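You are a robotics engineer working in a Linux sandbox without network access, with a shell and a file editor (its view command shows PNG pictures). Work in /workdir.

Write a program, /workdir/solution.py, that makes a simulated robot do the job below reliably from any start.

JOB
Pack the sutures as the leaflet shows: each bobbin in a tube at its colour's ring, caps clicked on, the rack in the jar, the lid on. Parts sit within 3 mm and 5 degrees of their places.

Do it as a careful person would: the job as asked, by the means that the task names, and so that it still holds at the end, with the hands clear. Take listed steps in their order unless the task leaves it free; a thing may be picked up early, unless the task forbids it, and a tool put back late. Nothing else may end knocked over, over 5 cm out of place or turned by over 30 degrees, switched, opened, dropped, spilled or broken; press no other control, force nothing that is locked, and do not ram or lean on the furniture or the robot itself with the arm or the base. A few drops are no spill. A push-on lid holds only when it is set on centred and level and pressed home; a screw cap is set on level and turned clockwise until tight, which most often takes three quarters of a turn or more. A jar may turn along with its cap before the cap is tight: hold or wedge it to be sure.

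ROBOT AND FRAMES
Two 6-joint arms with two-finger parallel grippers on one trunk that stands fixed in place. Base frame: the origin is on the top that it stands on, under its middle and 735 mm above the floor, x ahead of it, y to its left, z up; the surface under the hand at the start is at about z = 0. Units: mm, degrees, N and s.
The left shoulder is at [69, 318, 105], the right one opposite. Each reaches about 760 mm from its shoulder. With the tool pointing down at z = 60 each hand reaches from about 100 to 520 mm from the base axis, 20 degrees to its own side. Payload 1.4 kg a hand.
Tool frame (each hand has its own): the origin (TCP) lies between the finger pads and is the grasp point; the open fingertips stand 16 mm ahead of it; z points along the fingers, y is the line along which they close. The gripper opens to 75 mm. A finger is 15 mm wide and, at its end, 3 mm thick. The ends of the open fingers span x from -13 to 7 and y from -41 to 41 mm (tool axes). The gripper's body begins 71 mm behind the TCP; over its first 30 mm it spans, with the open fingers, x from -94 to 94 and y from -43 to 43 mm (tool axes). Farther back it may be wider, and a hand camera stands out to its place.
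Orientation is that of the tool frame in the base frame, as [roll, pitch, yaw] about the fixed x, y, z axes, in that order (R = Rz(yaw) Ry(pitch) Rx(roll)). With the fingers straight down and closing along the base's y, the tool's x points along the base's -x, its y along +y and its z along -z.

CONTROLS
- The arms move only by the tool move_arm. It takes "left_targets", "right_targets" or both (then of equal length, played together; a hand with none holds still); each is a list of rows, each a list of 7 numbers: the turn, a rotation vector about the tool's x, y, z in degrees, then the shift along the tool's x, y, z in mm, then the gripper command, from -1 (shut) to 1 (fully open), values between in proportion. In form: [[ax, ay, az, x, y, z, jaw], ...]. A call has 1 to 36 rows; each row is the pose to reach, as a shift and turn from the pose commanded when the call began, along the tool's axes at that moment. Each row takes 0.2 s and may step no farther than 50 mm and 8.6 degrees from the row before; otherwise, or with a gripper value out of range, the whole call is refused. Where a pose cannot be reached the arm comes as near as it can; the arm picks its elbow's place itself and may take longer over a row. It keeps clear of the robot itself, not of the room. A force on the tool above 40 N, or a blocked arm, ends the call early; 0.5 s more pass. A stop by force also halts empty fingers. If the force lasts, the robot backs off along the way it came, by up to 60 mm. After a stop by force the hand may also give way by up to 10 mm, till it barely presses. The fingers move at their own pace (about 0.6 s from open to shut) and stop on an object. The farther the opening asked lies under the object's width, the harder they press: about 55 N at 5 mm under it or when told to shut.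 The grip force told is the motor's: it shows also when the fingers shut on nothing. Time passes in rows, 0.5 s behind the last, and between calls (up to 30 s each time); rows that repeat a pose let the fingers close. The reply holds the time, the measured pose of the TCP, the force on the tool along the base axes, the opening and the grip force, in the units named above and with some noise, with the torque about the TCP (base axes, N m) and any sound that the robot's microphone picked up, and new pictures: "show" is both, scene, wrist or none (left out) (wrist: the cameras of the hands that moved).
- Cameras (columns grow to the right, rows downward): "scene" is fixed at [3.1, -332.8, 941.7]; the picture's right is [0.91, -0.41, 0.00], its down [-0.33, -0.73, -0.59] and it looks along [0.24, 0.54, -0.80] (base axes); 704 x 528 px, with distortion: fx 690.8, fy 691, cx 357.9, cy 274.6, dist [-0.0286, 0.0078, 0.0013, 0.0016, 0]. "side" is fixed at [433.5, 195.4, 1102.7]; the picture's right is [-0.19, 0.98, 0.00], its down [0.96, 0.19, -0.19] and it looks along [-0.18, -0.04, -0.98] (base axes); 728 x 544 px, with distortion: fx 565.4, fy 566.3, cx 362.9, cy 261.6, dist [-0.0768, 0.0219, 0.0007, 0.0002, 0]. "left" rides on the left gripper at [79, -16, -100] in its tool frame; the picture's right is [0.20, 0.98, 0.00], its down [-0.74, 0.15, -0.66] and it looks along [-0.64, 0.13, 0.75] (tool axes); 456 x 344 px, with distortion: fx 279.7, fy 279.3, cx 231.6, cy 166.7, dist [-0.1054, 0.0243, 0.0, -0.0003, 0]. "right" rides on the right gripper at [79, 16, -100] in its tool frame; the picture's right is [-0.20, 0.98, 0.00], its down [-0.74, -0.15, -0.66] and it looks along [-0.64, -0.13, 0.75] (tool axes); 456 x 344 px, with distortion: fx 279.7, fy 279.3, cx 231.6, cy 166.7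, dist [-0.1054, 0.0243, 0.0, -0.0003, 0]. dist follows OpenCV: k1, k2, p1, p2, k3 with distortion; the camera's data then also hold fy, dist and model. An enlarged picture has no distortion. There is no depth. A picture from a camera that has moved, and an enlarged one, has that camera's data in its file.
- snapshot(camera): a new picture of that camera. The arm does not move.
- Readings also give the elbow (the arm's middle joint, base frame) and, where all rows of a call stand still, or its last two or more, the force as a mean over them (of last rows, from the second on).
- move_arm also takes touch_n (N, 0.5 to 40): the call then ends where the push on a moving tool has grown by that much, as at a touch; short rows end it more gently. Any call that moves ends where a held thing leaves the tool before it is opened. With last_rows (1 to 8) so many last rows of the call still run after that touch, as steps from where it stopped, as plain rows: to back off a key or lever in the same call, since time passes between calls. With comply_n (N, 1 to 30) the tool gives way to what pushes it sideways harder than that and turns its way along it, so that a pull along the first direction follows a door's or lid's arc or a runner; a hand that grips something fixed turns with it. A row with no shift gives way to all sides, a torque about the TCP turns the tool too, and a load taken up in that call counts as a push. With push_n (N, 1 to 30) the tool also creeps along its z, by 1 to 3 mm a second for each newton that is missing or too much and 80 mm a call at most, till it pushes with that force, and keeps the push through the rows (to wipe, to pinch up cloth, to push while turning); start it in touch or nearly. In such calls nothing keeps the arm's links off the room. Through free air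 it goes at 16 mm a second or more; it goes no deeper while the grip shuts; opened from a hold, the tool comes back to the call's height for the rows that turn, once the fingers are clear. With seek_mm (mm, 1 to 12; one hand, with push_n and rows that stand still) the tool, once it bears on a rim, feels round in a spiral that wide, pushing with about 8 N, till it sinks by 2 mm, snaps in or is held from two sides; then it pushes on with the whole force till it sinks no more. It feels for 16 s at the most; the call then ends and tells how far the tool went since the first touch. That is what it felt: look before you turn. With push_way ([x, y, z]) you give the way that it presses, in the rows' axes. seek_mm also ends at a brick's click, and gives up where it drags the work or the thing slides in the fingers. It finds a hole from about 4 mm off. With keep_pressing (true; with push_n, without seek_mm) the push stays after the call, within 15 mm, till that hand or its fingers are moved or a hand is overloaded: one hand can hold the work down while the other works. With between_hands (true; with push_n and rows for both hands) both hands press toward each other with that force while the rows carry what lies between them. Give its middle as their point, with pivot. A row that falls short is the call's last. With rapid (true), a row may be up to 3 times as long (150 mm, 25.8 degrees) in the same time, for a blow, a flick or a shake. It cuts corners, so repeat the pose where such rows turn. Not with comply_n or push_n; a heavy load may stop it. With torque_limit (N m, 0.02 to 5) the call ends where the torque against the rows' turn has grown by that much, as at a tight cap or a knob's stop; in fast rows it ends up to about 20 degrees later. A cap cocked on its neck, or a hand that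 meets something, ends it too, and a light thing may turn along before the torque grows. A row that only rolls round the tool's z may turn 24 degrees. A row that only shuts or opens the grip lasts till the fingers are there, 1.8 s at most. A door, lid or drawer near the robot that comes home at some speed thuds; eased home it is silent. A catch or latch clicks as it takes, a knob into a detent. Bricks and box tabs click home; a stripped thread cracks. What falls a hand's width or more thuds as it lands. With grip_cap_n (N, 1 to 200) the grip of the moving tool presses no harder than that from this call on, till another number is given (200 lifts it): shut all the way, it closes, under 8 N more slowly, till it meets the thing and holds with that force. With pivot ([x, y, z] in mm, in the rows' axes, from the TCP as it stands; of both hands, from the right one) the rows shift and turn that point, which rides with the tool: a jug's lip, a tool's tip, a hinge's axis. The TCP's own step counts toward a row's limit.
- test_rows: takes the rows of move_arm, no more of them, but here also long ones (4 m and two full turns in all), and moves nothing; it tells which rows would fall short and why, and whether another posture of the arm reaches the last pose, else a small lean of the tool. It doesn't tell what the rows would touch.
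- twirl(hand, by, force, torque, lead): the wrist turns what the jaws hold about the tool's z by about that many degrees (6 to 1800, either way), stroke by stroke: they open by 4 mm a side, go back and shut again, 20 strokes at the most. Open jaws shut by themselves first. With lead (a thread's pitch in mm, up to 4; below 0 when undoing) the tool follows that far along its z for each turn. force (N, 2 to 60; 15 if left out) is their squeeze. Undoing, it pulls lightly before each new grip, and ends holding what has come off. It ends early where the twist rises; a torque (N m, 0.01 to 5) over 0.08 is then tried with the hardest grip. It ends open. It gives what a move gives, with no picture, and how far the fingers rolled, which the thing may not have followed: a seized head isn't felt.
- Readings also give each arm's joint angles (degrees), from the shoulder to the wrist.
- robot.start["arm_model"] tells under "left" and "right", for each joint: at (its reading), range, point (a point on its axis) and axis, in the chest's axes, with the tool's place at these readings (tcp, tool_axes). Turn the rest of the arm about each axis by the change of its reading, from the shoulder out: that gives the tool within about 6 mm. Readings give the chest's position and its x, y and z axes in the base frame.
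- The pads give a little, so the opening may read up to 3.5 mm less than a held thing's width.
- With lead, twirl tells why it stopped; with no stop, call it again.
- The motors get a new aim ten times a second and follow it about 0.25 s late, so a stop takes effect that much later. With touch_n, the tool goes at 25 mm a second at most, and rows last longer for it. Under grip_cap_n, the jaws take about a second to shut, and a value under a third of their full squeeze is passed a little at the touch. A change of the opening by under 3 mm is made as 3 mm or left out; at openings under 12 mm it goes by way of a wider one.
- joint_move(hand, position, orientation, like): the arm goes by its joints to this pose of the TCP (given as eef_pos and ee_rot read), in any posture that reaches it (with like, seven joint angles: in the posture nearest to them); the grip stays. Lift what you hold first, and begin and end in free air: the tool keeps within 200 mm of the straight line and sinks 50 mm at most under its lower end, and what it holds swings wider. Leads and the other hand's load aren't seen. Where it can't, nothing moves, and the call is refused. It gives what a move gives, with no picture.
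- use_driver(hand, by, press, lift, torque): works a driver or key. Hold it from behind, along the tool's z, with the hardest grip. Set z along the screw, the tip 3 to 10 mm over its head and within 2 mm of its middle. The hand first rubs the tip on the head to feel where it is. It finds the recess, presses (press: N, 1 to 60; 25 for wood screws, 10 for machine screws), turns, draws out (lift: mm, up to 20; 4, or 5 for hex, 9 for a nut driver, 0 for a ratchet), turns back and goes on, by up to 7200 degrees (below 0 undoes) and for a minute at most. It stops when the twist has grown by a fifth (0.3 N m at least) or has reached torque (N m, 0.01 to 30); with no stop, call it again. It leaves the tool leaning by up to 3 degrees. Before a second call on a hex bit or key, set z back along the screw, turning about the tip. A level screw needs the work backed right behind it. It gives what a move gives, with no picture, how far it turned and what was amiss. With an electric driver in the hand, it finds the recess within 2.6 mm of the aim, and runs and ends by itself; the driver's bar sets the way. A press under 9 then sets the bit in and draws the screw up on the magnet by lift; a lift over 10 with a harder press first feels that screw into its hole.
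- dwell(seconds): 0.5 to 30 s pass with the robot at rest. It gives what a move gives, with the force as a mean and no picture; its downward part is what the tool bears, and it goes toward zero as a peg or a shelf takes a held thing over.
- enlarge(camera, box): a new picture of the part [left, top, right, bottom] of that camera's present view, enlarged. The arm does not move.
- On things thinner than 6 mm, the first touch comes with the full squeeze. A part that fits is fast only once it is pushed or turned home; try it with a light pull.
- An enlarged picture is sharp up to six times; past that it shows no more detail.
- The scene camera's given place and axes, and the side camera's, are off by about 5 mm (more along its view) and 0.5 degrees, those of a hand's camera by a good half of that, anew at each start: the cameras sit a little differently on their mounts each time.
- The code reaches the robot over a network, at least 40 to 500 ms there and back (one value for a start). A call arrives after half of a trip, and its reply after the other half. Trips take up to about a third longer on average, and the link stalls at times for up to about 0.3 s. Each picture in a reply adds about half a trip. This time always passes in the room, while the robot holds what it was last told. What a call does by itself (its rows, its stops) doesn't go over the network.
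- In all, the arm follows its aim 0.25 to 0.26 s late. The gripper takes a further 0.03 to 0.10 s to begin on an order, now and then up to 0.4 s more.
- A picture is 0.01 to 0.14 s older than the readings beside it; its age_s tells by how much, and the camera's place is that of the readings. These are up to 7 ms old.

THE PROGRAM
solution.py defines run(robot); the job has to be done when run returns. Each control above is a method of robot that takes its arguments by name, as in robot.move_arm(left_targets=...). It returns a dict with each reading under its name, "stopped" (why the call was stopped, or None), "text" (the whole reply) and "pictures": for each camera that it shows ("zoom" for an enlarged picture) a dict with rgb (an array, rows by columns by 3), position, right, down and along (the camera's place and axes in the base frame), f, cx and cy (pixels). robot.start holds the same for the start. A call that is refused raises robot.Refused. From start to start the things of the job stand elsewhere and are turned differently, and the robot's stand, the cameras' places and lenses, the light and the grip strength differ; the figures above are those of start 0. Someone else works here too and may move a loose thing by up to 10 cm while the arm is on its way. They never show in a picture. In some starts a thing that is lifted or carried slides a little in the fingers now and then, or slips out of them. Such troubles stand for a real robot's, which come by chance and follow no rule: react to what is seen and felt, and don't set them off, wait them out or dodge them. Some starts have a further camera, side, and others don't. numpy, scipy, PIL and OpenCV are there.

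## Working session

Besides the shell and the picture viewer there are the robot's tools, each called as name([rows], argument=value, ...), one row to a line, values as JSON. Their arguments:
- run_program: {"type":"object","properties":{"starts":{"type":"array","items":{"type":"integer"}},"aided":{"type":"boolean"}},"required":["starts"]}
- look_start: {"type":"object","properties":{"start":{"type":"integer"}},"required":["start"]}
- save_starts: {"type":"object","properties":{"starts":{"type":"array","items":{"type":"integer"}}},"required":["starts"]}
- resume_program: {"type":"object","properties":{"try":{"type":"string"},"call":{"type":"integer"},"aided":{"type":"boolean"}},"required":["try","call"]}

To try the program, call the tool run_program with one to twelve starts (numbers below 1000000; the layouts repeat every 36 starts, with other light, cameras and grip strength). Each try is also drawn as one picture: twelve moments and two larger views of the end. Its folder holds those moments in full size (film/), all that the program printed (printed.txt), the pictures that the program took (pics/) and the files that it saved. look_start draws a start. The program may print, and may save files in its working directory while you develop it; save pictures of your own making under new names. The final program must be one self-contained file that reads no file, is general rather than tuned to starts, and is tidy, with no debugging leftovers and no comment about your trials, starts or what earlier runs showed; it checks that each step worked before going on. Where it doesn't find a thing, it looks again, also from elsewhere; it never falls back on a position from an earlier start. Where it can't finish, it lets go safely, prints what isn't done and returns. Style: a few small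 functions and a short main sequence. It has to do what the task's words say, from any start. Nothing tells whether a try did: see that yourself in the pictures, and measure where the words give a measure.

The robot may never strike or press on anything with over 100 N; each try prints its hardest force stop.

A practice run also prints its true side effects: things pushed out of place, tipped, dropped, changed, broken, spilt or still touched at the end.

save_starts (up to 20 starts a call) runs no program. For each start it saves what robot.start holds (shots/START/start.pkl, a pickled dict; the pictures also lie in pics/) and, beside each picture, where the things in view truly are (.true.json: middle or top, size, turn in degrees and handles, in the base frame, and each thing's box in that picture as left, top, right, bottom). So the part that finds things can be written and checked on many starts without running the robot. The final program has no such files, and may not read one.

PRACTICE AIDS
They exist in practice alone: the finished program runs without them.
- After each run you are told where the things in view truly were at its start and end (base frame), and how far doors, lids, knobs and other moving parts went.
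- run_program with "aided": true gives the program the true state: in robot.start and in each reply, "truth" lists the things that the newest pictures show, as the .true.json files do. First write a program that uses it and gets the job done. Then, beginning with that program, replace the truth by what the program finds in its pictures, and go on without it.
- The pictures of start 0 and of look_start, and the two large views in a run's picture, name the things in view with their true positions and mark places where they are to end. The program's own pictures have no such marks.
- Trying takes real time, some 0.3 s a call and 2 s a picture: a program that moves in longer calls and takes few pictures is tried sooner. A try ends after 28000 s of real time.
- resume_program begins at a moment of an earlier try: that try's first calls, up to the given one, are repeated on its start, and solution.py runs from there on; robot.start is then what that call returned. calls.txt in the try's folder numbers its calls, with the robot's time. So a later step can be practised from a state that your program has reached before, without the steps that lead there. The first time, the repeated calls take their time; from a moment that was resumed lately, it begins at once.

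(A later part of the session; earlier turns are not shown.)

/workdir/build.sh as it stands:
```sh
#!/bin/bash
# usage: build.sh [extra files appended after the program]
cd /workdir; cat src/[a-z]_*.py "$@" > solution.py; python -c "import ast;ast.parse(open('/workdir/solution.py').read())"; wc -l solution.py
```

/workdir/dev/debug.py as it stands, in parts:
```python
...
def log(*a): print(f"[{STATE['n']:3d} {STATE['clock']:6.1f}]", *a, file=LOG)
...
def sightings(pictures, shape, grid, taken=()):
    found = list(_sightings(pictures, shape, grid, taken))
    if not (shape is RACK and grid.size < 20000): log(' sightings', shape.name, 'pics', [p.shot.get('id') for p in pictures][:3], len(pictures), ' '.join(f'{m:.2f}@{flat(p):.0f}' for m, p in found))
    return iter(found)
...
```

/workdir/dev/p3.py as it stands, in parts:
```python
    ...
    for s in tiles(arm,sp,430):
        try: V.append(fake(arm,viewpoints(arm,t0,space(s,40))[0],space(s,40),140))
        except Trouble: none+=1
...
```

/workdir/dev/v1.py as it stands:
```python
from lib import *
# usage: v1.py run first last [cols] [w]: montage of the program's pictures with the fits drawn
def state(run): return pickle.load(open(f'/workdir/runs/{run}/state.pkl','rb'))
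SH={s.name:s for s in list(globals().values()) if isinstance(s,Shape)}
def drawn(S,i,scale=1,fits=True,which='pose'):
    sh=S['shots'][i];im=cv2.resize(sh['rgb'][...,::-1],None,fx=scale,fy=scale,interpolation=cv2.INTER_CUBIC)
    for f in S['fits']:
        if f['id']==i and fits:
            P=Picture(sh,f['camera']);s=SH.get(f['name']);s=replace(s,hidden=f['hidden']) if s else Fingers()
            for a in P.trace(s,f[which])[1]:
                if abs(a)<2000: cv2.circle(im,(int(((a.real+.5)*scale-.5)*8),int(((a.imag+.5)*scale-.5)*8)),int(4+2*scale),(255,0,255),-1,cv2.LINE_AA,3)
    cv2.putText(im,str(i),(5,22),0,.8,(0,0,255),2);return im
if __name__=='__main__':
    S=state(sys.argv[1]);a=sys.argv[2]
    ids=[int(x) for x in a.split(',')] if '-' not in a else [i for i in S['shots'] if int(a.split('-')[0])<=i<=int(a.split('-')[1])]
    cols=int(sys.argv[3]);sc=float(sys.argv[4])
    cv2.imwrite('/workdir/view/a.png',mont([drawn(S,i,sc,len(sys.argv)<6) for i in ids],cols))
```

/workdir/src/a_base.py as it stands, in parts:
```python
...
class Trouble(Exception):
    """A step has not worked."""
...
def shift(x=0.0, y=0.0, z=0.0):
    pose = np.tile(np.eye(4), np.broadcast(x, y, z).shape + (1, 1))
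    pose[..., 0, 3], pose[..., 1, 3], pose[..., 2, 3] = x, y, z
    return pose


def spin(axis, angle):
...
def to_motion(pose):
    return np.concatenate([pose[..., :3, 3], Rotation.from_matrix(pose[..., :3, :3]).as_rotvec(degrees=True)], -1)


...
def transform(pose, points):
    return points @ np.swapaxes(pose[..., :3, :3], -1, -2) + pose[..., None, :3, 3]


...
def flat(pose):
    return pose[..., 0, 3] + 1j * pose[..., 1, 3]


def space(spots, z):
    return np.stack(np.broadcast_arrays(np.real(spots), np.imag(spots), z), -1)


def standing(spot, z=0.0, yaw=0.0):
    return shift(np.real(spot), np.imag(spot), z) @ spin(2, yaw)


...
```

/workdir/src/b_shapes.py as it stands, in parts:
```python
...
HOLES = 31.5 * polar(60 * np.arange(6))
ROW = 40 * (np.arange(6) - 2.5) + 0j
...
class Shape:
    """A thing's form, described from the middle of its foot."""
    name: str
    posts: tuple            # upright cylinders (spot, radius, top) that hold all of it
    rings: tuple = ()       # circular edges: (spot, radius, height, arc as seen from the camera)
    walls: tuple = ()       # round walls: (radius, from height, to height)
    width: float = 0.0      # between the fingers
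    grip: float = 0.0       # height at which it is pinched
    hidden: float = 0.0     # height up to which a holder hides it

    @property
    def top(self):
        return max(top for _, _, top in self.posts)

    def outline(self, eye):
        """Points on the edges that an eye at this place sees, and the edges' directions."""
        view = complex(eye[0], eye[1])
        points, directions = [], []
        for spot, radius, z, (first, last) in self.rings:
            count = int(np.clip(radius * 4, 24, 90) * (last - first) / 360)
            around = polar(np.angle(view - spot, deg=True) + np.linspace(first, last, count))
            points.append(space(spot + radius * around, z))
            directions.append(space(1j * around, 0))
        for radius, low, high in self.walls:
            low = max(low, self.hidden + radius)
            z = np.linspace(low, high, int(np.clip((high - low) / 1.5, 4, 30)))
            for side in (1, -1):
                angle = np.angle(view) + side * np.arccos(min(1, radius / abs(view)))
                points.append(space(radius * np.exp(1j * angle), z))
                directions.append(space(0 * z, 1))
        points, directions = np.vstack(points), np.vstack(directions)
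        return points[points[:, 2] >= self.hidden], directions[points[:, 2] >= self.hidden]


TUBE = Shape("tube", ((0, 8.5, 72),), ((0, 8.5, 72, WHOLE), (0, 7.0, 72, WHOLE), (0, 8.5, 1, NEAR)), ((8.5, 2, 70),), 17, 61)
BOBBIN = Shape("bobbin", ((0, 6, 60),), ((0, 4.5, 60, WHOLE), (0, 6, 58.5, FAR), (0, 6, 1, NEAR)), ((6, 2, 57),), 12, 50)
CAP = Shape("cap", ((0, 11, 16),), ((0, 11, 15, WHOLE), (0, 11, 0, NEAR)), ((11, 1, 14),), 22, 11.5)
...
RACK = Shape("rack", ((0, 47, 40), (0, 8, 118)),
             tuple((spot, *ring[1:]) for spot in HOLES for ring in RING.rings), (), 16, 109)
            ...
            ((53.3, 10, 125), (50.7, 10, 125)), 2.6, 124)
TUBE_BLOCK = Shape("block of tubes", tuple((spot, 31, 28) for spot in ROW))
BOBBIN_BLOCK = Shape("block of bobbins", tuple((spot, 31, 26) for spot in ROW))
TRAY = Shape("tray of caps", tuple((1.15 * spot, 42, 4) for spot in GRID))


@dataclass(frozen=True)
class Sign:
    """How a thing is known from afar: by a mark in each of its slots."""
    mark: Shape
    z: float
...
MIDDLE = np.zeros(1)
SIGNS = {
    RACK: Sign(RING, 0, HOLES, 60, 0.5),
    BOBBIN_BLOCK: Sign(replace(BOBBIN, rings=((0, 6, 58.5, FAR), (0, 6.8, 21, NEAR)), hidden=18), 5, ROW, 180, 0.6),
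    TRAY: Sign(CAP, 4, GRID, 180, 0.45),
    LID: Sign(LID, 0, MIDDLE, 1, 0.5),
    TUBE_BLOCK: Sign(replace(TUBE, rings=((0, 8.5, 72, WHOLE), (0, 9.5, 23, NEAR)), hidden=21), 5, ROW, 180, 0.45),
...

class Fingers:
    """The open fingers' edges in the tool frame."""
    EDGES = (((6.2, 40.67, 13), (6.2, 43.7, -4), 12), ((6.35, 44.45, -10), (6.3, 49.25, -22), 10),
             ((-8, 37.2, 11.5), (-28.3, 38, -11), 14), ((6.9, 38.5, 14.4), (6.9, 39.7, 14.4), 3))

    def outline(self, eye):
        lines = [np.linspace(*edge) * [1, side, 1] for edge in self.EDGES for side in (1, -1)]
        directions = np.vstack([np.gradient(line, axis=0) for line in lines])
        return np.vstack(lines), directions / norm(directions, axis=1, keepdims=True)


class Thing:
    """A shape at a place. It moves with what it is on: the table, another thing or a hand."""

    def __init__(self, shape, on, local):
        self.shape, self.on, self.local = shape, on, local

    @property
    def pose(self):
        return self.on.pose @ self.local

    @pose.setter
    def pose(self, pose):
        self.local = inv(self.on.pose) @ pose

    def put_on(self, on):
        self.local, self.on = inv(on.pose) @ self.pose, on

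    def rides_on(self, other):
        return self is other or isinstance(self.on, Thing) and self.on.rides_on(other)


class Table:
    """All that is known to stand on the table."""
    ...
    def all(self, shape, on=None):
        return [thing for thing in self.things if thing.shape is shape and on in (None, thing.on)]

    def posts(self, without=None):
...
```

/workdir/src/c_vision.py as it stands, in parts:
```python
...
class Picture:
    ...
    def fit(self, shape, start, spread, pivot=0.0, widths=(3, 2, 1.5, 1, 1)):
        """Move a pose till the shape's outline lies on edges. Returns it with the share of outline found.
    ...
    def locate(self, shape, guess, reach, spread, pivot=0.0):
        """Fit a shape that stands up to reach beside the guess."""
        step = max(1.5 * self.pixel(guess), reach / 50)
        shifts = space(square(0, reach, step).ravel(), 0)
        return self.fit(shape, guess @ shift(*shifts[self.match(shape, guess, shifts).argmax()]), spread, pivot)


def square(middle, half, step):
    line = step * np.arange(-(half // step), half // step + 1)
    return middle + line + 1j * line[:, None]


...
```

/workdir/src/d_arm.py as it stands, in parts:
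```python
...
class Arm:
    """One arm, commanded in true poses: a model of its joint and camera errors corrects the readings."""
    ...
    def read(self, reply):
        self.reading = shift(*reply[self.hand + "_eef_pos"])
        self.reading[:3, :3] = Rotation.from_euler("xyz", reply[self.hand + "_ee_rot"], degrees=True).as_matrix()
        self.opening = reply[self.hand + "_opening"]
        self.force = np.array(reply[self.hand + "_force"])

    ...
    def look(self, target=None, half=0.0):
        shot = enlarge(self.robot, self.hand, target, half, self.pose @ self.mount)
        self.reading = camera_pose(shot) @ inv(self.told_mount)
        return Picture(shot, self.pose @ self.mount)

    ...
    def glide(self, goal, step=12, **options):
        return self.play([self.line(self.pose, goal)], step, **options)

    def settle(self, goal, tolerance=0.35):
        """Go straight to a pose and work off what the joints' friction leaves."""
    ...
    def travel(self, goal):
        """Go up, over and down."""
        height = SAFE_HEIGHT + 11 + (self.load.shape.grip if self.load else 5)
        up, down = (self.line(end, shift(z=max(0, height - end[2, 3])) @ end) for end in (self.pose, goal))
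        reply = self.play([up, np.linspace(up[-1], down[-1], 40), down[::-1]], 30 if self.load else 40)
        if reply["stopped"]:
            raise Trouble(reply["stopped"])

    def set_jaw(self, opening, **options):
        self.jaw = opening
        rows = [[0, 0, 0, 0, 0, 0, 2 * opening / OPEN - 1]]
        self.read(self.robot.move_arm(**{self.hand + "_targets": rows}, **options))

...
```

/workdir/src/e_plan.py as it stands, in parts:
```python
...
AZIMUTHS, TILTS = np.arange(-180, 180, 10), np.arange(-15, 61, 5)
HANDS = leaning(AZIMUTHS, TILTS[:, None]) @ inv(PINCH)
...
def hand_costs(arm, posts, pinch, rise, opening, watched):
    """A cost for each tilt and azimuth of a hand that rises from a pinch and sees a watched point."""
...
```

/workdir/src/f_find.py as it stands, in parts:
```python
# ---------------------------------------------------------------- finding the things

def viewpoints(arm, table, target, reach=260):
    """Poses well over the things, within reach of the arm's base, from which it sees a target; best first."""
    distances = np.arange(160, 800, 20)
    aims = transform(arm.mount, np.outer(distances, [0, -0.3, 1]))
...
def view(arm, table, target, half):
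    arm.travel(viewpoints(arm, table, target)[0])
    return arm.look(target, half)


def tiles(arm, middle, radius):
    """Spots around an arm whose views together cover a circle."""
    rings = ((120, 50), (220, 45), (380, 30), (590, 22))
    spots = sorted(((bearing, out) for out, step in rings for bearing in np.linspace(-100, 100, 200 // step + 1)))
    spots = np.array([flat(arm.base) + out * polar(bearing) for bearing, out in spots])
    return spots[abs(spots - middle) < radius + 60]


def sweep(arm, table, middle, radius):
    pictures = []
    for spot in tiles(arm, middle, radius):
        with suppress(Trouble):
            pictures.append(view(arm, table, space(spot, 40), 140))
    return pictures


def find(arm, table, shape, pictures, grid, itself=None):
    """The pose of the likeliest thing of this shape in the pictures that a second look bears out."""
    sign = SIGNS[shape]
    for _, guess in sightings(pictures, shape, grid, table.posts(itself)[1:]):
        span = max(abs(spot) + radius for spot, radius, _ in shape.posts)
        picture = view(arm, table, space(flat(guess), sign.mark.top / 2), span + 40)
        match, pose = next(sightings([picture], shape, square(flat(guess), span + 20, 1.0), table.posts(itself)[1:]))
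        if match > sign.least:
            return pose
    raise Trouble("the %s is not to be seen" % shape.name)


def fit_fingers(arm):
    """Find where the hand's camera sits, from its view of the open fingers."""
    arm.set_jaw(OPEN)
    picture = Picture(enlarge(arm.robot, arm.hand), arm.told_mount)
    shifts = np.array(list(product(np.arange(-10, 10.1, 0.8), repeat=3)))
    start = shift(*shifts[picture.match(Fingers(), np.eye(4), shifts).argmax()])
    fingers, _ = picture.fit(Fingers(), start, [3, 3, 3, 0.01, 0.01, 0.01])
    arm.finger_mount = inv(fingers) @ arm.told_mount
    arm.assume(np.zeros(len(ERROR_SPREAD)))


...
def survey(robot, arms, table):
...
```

```bash
cd /workdir && python - <<'E'
s=open('/workdir/src/f_find.py').read()
s=s.replace("rings = ((120, 50), (220, 45), (380, 30), (590, 22))","rings = ((160, 40), (260, 33), (400, 25), (600, 18))")
s=s.replace("pictures.append(view(arm, table, space(spot, 40), 140))","pictures.append(view(arm, table, space(spot, 40), 160))")
a=s.index('def find(');b=s.index('def fit_fingers')
s=s[:a]+'''def find(arm, table, shape, pictures, grid, itself=None):
    """The pose of the likeliest thing of this shape in the pictures that a second look bears out."""
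    sign, taken = SIGNS[shape], table.posts(itself)[1:]
    for _, guess in sightings(pictures, shape, grid, taken):
        with suppress(Trouble):
            closer = [view(arm, table, space(flat(guess @ standing(spot)), sign.mark.top / 2), 110)
                      for spot in sign.slots[len(sign.slots) // 6::3]]
            match, pose = next(sightings(closer, shape, square(flat(guess), shape.span + 30, 1.0), taken))
            if shape.lines:
                match = (match + max(picture.locate(shape, pose, 4, SMALL)[1] for picture in closer)) / 2
            if match > sign.least:
                return pose
    raise Trouble("the %s is not to be seen" % shape.name)


'''+s[b:]
s=s.replace("Fingers()","FINGERS")
s=s.replace("# ---------------------------------------------------------------- finding the things\n","# ---------------------------------------------------------------- finding the things\n\nSMALL = (2, 2, 1, 0.5, 0.5, 1.5)\n\n")
open('/workdir/src/f_find.py','w').write(s)
s=open('/workdir/src/b_shapes.py').read()
a=s.index('class Fingers');b=s.index('class Thing')
s=s[:a]+s[b:]
s=s.replace('''    hidden: float''','''    lines: tuple = ()       # straight edges: (from, to, number of points)
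    hidden: float''')
s=s.replace('''    def outline(self, eye):''','''    @property
    def span(self):
        return max(abs(spot) + radius for spot, radius, _ in self.posts)

    def outline(self, eye):''')
s=s.replace('''        points, directions = np.vstack(points), np.vstack(directions)
''','''        for first, last, count in self.lines:
            points.append(np.linspace(first, last, count))
            directions.append(np.tile(np.subtract(last, first) / norm(np.subtract(last, first)), (count, 1)))
        points, directions = np.vstack(points), np.vstack(directions)
''')
s=s.replace('''TUBE_BLOCK = Shape("block of tubes", tuple((spot, 31, 28) for spot in ROW))
BOBBIN_BLOCK = Shape("block of bobbins", tuple((spot, 31, 26) for spot in ROW))
''','''TUBE_BLOCK, BOBBIN_BLOCK = (
    Shape(name, tuple((spot, 31, z) for spot in ROW),
          lines=[((-118, side, z), (118, side, z), 40) for side in (-22.5, 22.5)]
          + [((end, -20, z), (end, 20, z), 12) for end in (-120, 120)])
    for name, z in (("block of tubes", 28), ("block of bobbins", 26)))
''')
s=s.replace('''

@dataclass(frozen=True)
class Sign''','''FINGERS = Shape("open fingers", (), hidden=-np.inf, lines=[
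    (np.multiply(first, [1, side, 1]), np.multiply(last, [1, side, 1]), count) for side in (1, -1)
    for first, last, count in (((6.2, 40.67, 13), (6.2, 43.7, -4), 12), ((6.35, 44.45, -10), (6.3, 49.25, -22), 10),
                               ((-8, 37.2, 11.5), (-28.3, 38, -11), 14), ((6.9, 38.5, 14.4), (6.9, 39.7, 14.4), 3))])


@dataclass(frozen=True)
class Sign''')
s=s.replace('''    def put_on(self''','''    @property
    def showing(self):
        """Its shape without what its holder hides."""
        sunk = self.on.shape.posts[0][2] - self.local[2, 3] if isinstance(self.on, Thing) else 0
        return replace(self.shape, hidden=max(0, sunk))

    def put_on(self''')
open('/workdir/src/b_shapes.py','w').write(s)
E
sed -i 's/else Fingers()/else FINGERS/' dev/v1.py
cat > dev/x3.py <<'E'
HOVER = 30
MOUTHS = {TUBE: 40, BOBBIN: 76, CAP: 76}
RELEASES = {TUBE: (6,), BOBBIN: (38, 46, 54), CAP: (66,)}
SEATS = {TUBE: 4, BOBBIN: 5.5, CAP: 66}

def point(thing, z): return transform(thing.pose, space(MIDDLE, z))[0]

def plan(arm, table, rack, parts, holes):
    shape = parts[0].shape; best = (np.inf,)
    picks = [hand_costs(arm, table.posts(p), point(p, shape.grip), HOVER, shape.width + 12, point(p, shape.top)) for p in parts]
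    for hole in holes:
        spot = flat(rack.pose @ standing(HOLES[hole])); posts = table.posts()
        if shape is CAP: posts = posts[abs(posts[:, 0] - spot) > 3]
        for z in RELEASES[shape]:
            put = hand_costs(arm, posts, space(spot, z + shape.grip), MOUTHS[shape] + 6 - z, shape.width + 6, space(spot, MOUTHS[shape])) + (z - RELEASES[shape][0]) / 40
            for p, pick in zip(parts, picks):
                total = pick.min(1) + put.min(1); t = total.argmin()
                if total[t] < best[0]: best = (total[t], p, hole, z, t, pick[t].argmin(), put[t].argmin())
    log('PLAN', shape.name, round(best[0], 2), 'hole', best[2], 'z', best[3], 'tilt', TILTS[best[4]], 'az', AZIMUTHS[best[5]], AZIMUTHS[best[6]])
    return best[1:]

def take(arm, thing, hand):
    shape = thing.shape
    arm.jaw = shape.width + 14
    arm.travel(shift(*point(thing, shape.grip + HOVER)) @ hand)
    seen = thing.showing
    picture = arm.look(point(thing, (seen.hidden + shape.top) / 2), 38)
    thing.pose, share = picture.locate(seen, thing.pose, 12, (3, 3, 1.5, 1, 1, .01), shape.grip)
    grasp = shift(*point(thing, shape.grip)) @ hand
    arm.settle(shift(z=HOVER - 8) @ grasp)
    arm.settle(grasp)
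    picture = arm.look(point(thing, (seen.hidden + shape.top) / 2), 38)
    thing.pose, share = picture.fit(seen, thing.pose, (1, 1, 1, 1, 1, .01), shape.grip)
    arm.set_jaw(0, grip_cap_n=25)
    thing.pose = thing.pose @ spin(2, -np.angle(complex(*thing.pose[:2, 0]), deg=True) + np.angle(-complex(*hand[:2, 0]), deg=True))
    picture = arm.look(point(thing, (seen.hidden + shape.top) / 2), 38)
    thing.pose, share = picture.fit(seen, thing.pose, (1, 1, 1, 1, 1, .01), shape.grip)
    thing.put_on(arm); arm.load = thing
    log('HELD', to_motion(inv(inv(hand) @ spin(2, np.angle(-complex(*hand[:2, 0]), deg=True))) @ thing.local @ shift(z=shape.grip)))
    arm.glide(shift(z=HOVER + 10) @ grasp)
    picture = arm.look(point(thing, shape.top / 2), 45 if shape is not CAP else 22)
    thing.pose, share = picture.fit(shape, thing.pose, (1, .5, 1, .5, 2, .01), shape.grip)

def insert(arm, table, rack, hole, z, azimuth):
    thing = arm.load; shape = thing.shape; mouth = MOUTHS[shape]
    tube = next((t for t in table.all(TUBE, rack) if abs(flat(t.local) - HOLES[hole]) < 8), None)
    def goal(z):
        spot = complex(*point(tube, 72)[:2]) if tube else flat(rack.pose @ standing(HOLES[hole]))
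        return standing(spot, rack.pose[2, 3] + z, azimuth) @ inv(thing.local)
    arm.travel(goal(mouth + 12))
    for gap in (12, 4, 4):
        if gap < 12: arm.settle(goal(mouth + gap))
        picture = arm.look(point(rack, 45), 60)
        rack.pose, share = picture.locate(RACK, rack.pose, 8 if gap > 4 else 1, (3, 3, 2, .4, .4, 1), 40)
        picture = arm.look(point(thing, shape.top / 3), 45 if shape is not CAP else 25)
        thing.pose, share = picture.fit(shape, thing.pose, (1, .5, 1, .5, 2, .01), shape.grip)
        if tube: tube.pose, share = picture.locate(tube.showing, tube.pose, 2, (.5, .5, .5, 1, 1, .01), 20)
    arm.settle(goal(mouth + 3))
    log('DESCEND')
    if shape is CAP:
        for d in (0, -3, -6, -9, -12, -15, -18):
            arm.glide(goal(mouth + d), 3); log('   foot', (inv(rack.pose) @ thing.pose)[2, 3])
            arm.look(point(thing, 0), 22)
    else:
        arm.glide(goal(mouth - 8), 3); log('   foot', (inv(rack.pose) @ thing.pose)[2, 3])
        arm.look(point(thing, 20), 30)
        arm.glide(goal(z), 6); log('   foot', (inv(rack.pose) @ thing.pose)[2, 3])
    arm.look(point(thing, shape.top * .7), 40)
    arm.set_jaw(shape.width + 6)
    arm.load = None; thing.put_on(rack); thing.local = standing(HOLES[hole], SEATS[shape])
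    arm.settle(shift(z=HOVER) @ arm.pose, 2)
    picture = arm.look(space(flat(thing.pose), 62), 32)
    thing.pose, share = picture.locate(thing.showing, thing.pose, 2, (.5, .5, 2, 1, 1, .01), 20)

def run(robot):
    arms = [Arm(robot, hand) for hand in ("left", "right")]
    table = Table()
    arm = survey(robot, arms, table)
    rack = table.all(RACK)[0]
    for t in table.things:
        if t.on is table: log('FOUND', t.shape.name, np.round(flat(t.pose), 1))
    holes = list(range(6)); done = []
    for shape, count in ((TUBE, 3), (BOBBIN, 2), (CAP, 2)):
        for _ in range(count):
            parts = [p for p in table.all(shape) if p.on is not rack]
            part, hole, z, t, a, b = plan(arm, table, rack, parts, holes)
            holes.remove(hole); done.append(hole)
            take(arm, part, HANDS[t, a])
            insert(arm, table, rack, hole, z, AZIMUTHS[b])
        holes, done = done, []
    view(arm, table, point(rack, 60), 70)
E
./build.sh dev/x3.py dev/debug.py; cd dev; sed -i 's/space(s,40),140/space(s,40),160/' p3.py; python p3.py | cut -d v -f1 | grep -E 'bob [0-9]*0|tub [0-9]*0|cap 0|lid 0|jar 0|^0 '
```

```text
874 solution.py
0 23 none 3 | bob 454235 | tub 543586 | cap 4 | lid 4 | jar 3 
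29 24 none 3 | bob 012234 | tub 445656 | cap 4 | lid 5 | jar 3 
```

run_program(starts=[0,2], aided=true)

```text
start 0: the program ran to its end; ended at 585 s after 397 calls; force stops 1, the hardest at 45 N; side effects: none; picture: runs/011_start0/film.png
truly, at the start (base frame, mm): tube rack middle [222.0, 218.0, 59.0], turned -71.0 degrees; suture tube middle [365.0, 502.0, 41.0], turned 28.0 degrees; suture bobbin middle [253.0, 429.0, 35.0], turned 8.0 degrees; suture tube middle [383.0, 466.0, 41.0], turned 28.0 degrees; suture bobbin middle [236.0, 548.0, 35.0], turned 8.0 degrees; suture tube middle [402.0, 431.0, 41.0], turned 28.0 degrees; suture bobbin middle [265.0, 350.0, 35.0], turned 8.0 degrees; suture tube middle [420.0, 396.0, 41.0], turned 28.0 degrees; suture bobbin middle [242.0, 509.0, 35.0], turned 8.0 degrees; suture tube middle [439.0, 360.0, 41.0], turned 28.0 degrees; suture bobbin middle [259.0, 390.0, 35.0], turned 8.0 degrees; suture tube middle [457.0, 325.0, 41.0], turned 28.0 degrees; suture bobbin middle [247.0, 469.0, 35.0], turned 8.0 degrees; soaking jar middle [424.0, -144.0, 67.0], turned -14.0 degrees; steel lid middle [430.0, 81.0, 19.0], turned -9.0 degrees; tube cap middle [238.0, 70.0, 12.0], turned -2.0 degrees
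truly, at the end (base frame, mm): tube rack middle [221.0, 219.0, 59.0], turned -71.0 degrees; suture tube middle [191.0, 208.0, 40.0], turned 18.0 degrees; suture bobbin middle [253.0, 429.0, 35.0], turned 8.0 degrees; suture tube middle [245.0, 198.0, 40.0], turned -16.0 degrees; suture bobbin middle [191.0, 208.0, 38.0], turned -57.0 degrees; suture tube middle [226.0, 249.0, 40.0], turned -99.0 degrees; suture bobbin middle [265.0, 350.0, 35.0], turned 8.0 degrees; suture tube middle [420.0, 395.0, 41.0], turned 28.0 degrees; suture bobbin middle [227.0, 250.0, 38.0], turned -54.0 degrees; suture tube middle [439.0, 360.0, 41.0], turned 28.0 degrees; suture bobbin middle [259.0, 390.0, 35.0], turned 8.0 degrees; suture tube middle [458.0, 324.0, 41.0], turned 28.0 degrees; suture bobbin middle [247.0, 469.0, 35.0], turned 8.0 degrees; soaking jar middle [424.0, -144.0, 67.0], turned -14.0 degrees; steel lid middle [430.0, 81.0, 19.0], turned -9.0 degrees; tube cap middle [191.0, 208.0, 73.0], turned -70.0 degrees

start 2: the program ran to its end; ended at 674 s after 407 calls; force stops 3, the hardest at 46 N; side effects: none; picture: runs/011_start2/film.png
truly, at the start (base frame, mm): tube rack middle [280.0, 105.0, 59.0], turned -29.0 degrees; suture tube middle [357.0, 437.0, 41.0], turned 3.0 degrees; suture bobbin middle [231.0, 313.0, 35.0], turned -17.0 degrees; suture tube middle [360.0, 397.0, 41.0], turned 3.0 degrees; suture bobbin middle [267.0, 428.0, 35.0], turned -17.0 degrees; suture tube middle [362.0, 357.0, 41.0], turned 3.0 degrees; suture bobbin middle [207.0, 237.0, 35.0], turned -17.0 degrees; suture tube middle [364.0, 317.0, 41.0], turned 3.0 degrees; suture bobbin middle [255.0, 389.0, 35.0], turned -17.0 degrees; suture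 tube middle [367.0, 277.0, 41.0], turned 3.0 degrees; suture bobbin middle [219.0, 275.0, 35.0], turned -17.0 degrees; suture tube middle [369.0, 237.0, 41.0], turned 3.0 degrees; suture bobbin middle [243.0, 351.0, 35.0], turned -17.0 degrees; soaking jar middle [461.0, -184.0, 67.0], turned -137.0 degrees; steel lid middle [438.0, -28.0, 19.0], turned -1.0 degrees; tube cap middle [260.0, -33.0, 12.0], turned 5.0 degrees
truly, at the end (base frame, mm): tube rack middle [267.0, 97.0, 59.0], turned -33.0 degrees; suture tube middle [358.0, 437.0, 41.0], turned 3.0 degrees; suture bobbin middle [231.0, 313.0, 35.0], turned -17.0 degrees; suture tube middle [360.0, 397.0, 41.0], turned 3.0 degrees; suture bobbin middle [316.0, 229.0, 6.0], turned 76.0 degrees; suture tube middle [281.0, 68.0, 40.0], turned -28.0 degrees; suture bobbin middle [207.0, 237.0, 35.0], turned -17.0 degrees; suture tube middle [251.0, 123.0, 45.0], turned -60.0 degrees; suture bobbin middle [235.0, 98.0, 38.0], turned -79.0 degrees; suture tube middle [235.0, 98.0, 40.0], turned 27.0 degrees; suture bobbin middle [219.0, 275.0, 35.0], turned -17.0 degrees; suture tube middle [369.0, 237.0, 41.0], turned 3.0 degrees; suture bobbin middle [243.0, 351.0, 35.0], turned -17.0 degrees; soaking jar middle [461.0, -184.0, 67.0], turned -137.0 degrees; steel lid middle [438.0, -28.0, 19.0], turned -1.0 degrees; tube cap middle [235.0, 98.0, 74.0], turned 56.0 degrees
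```

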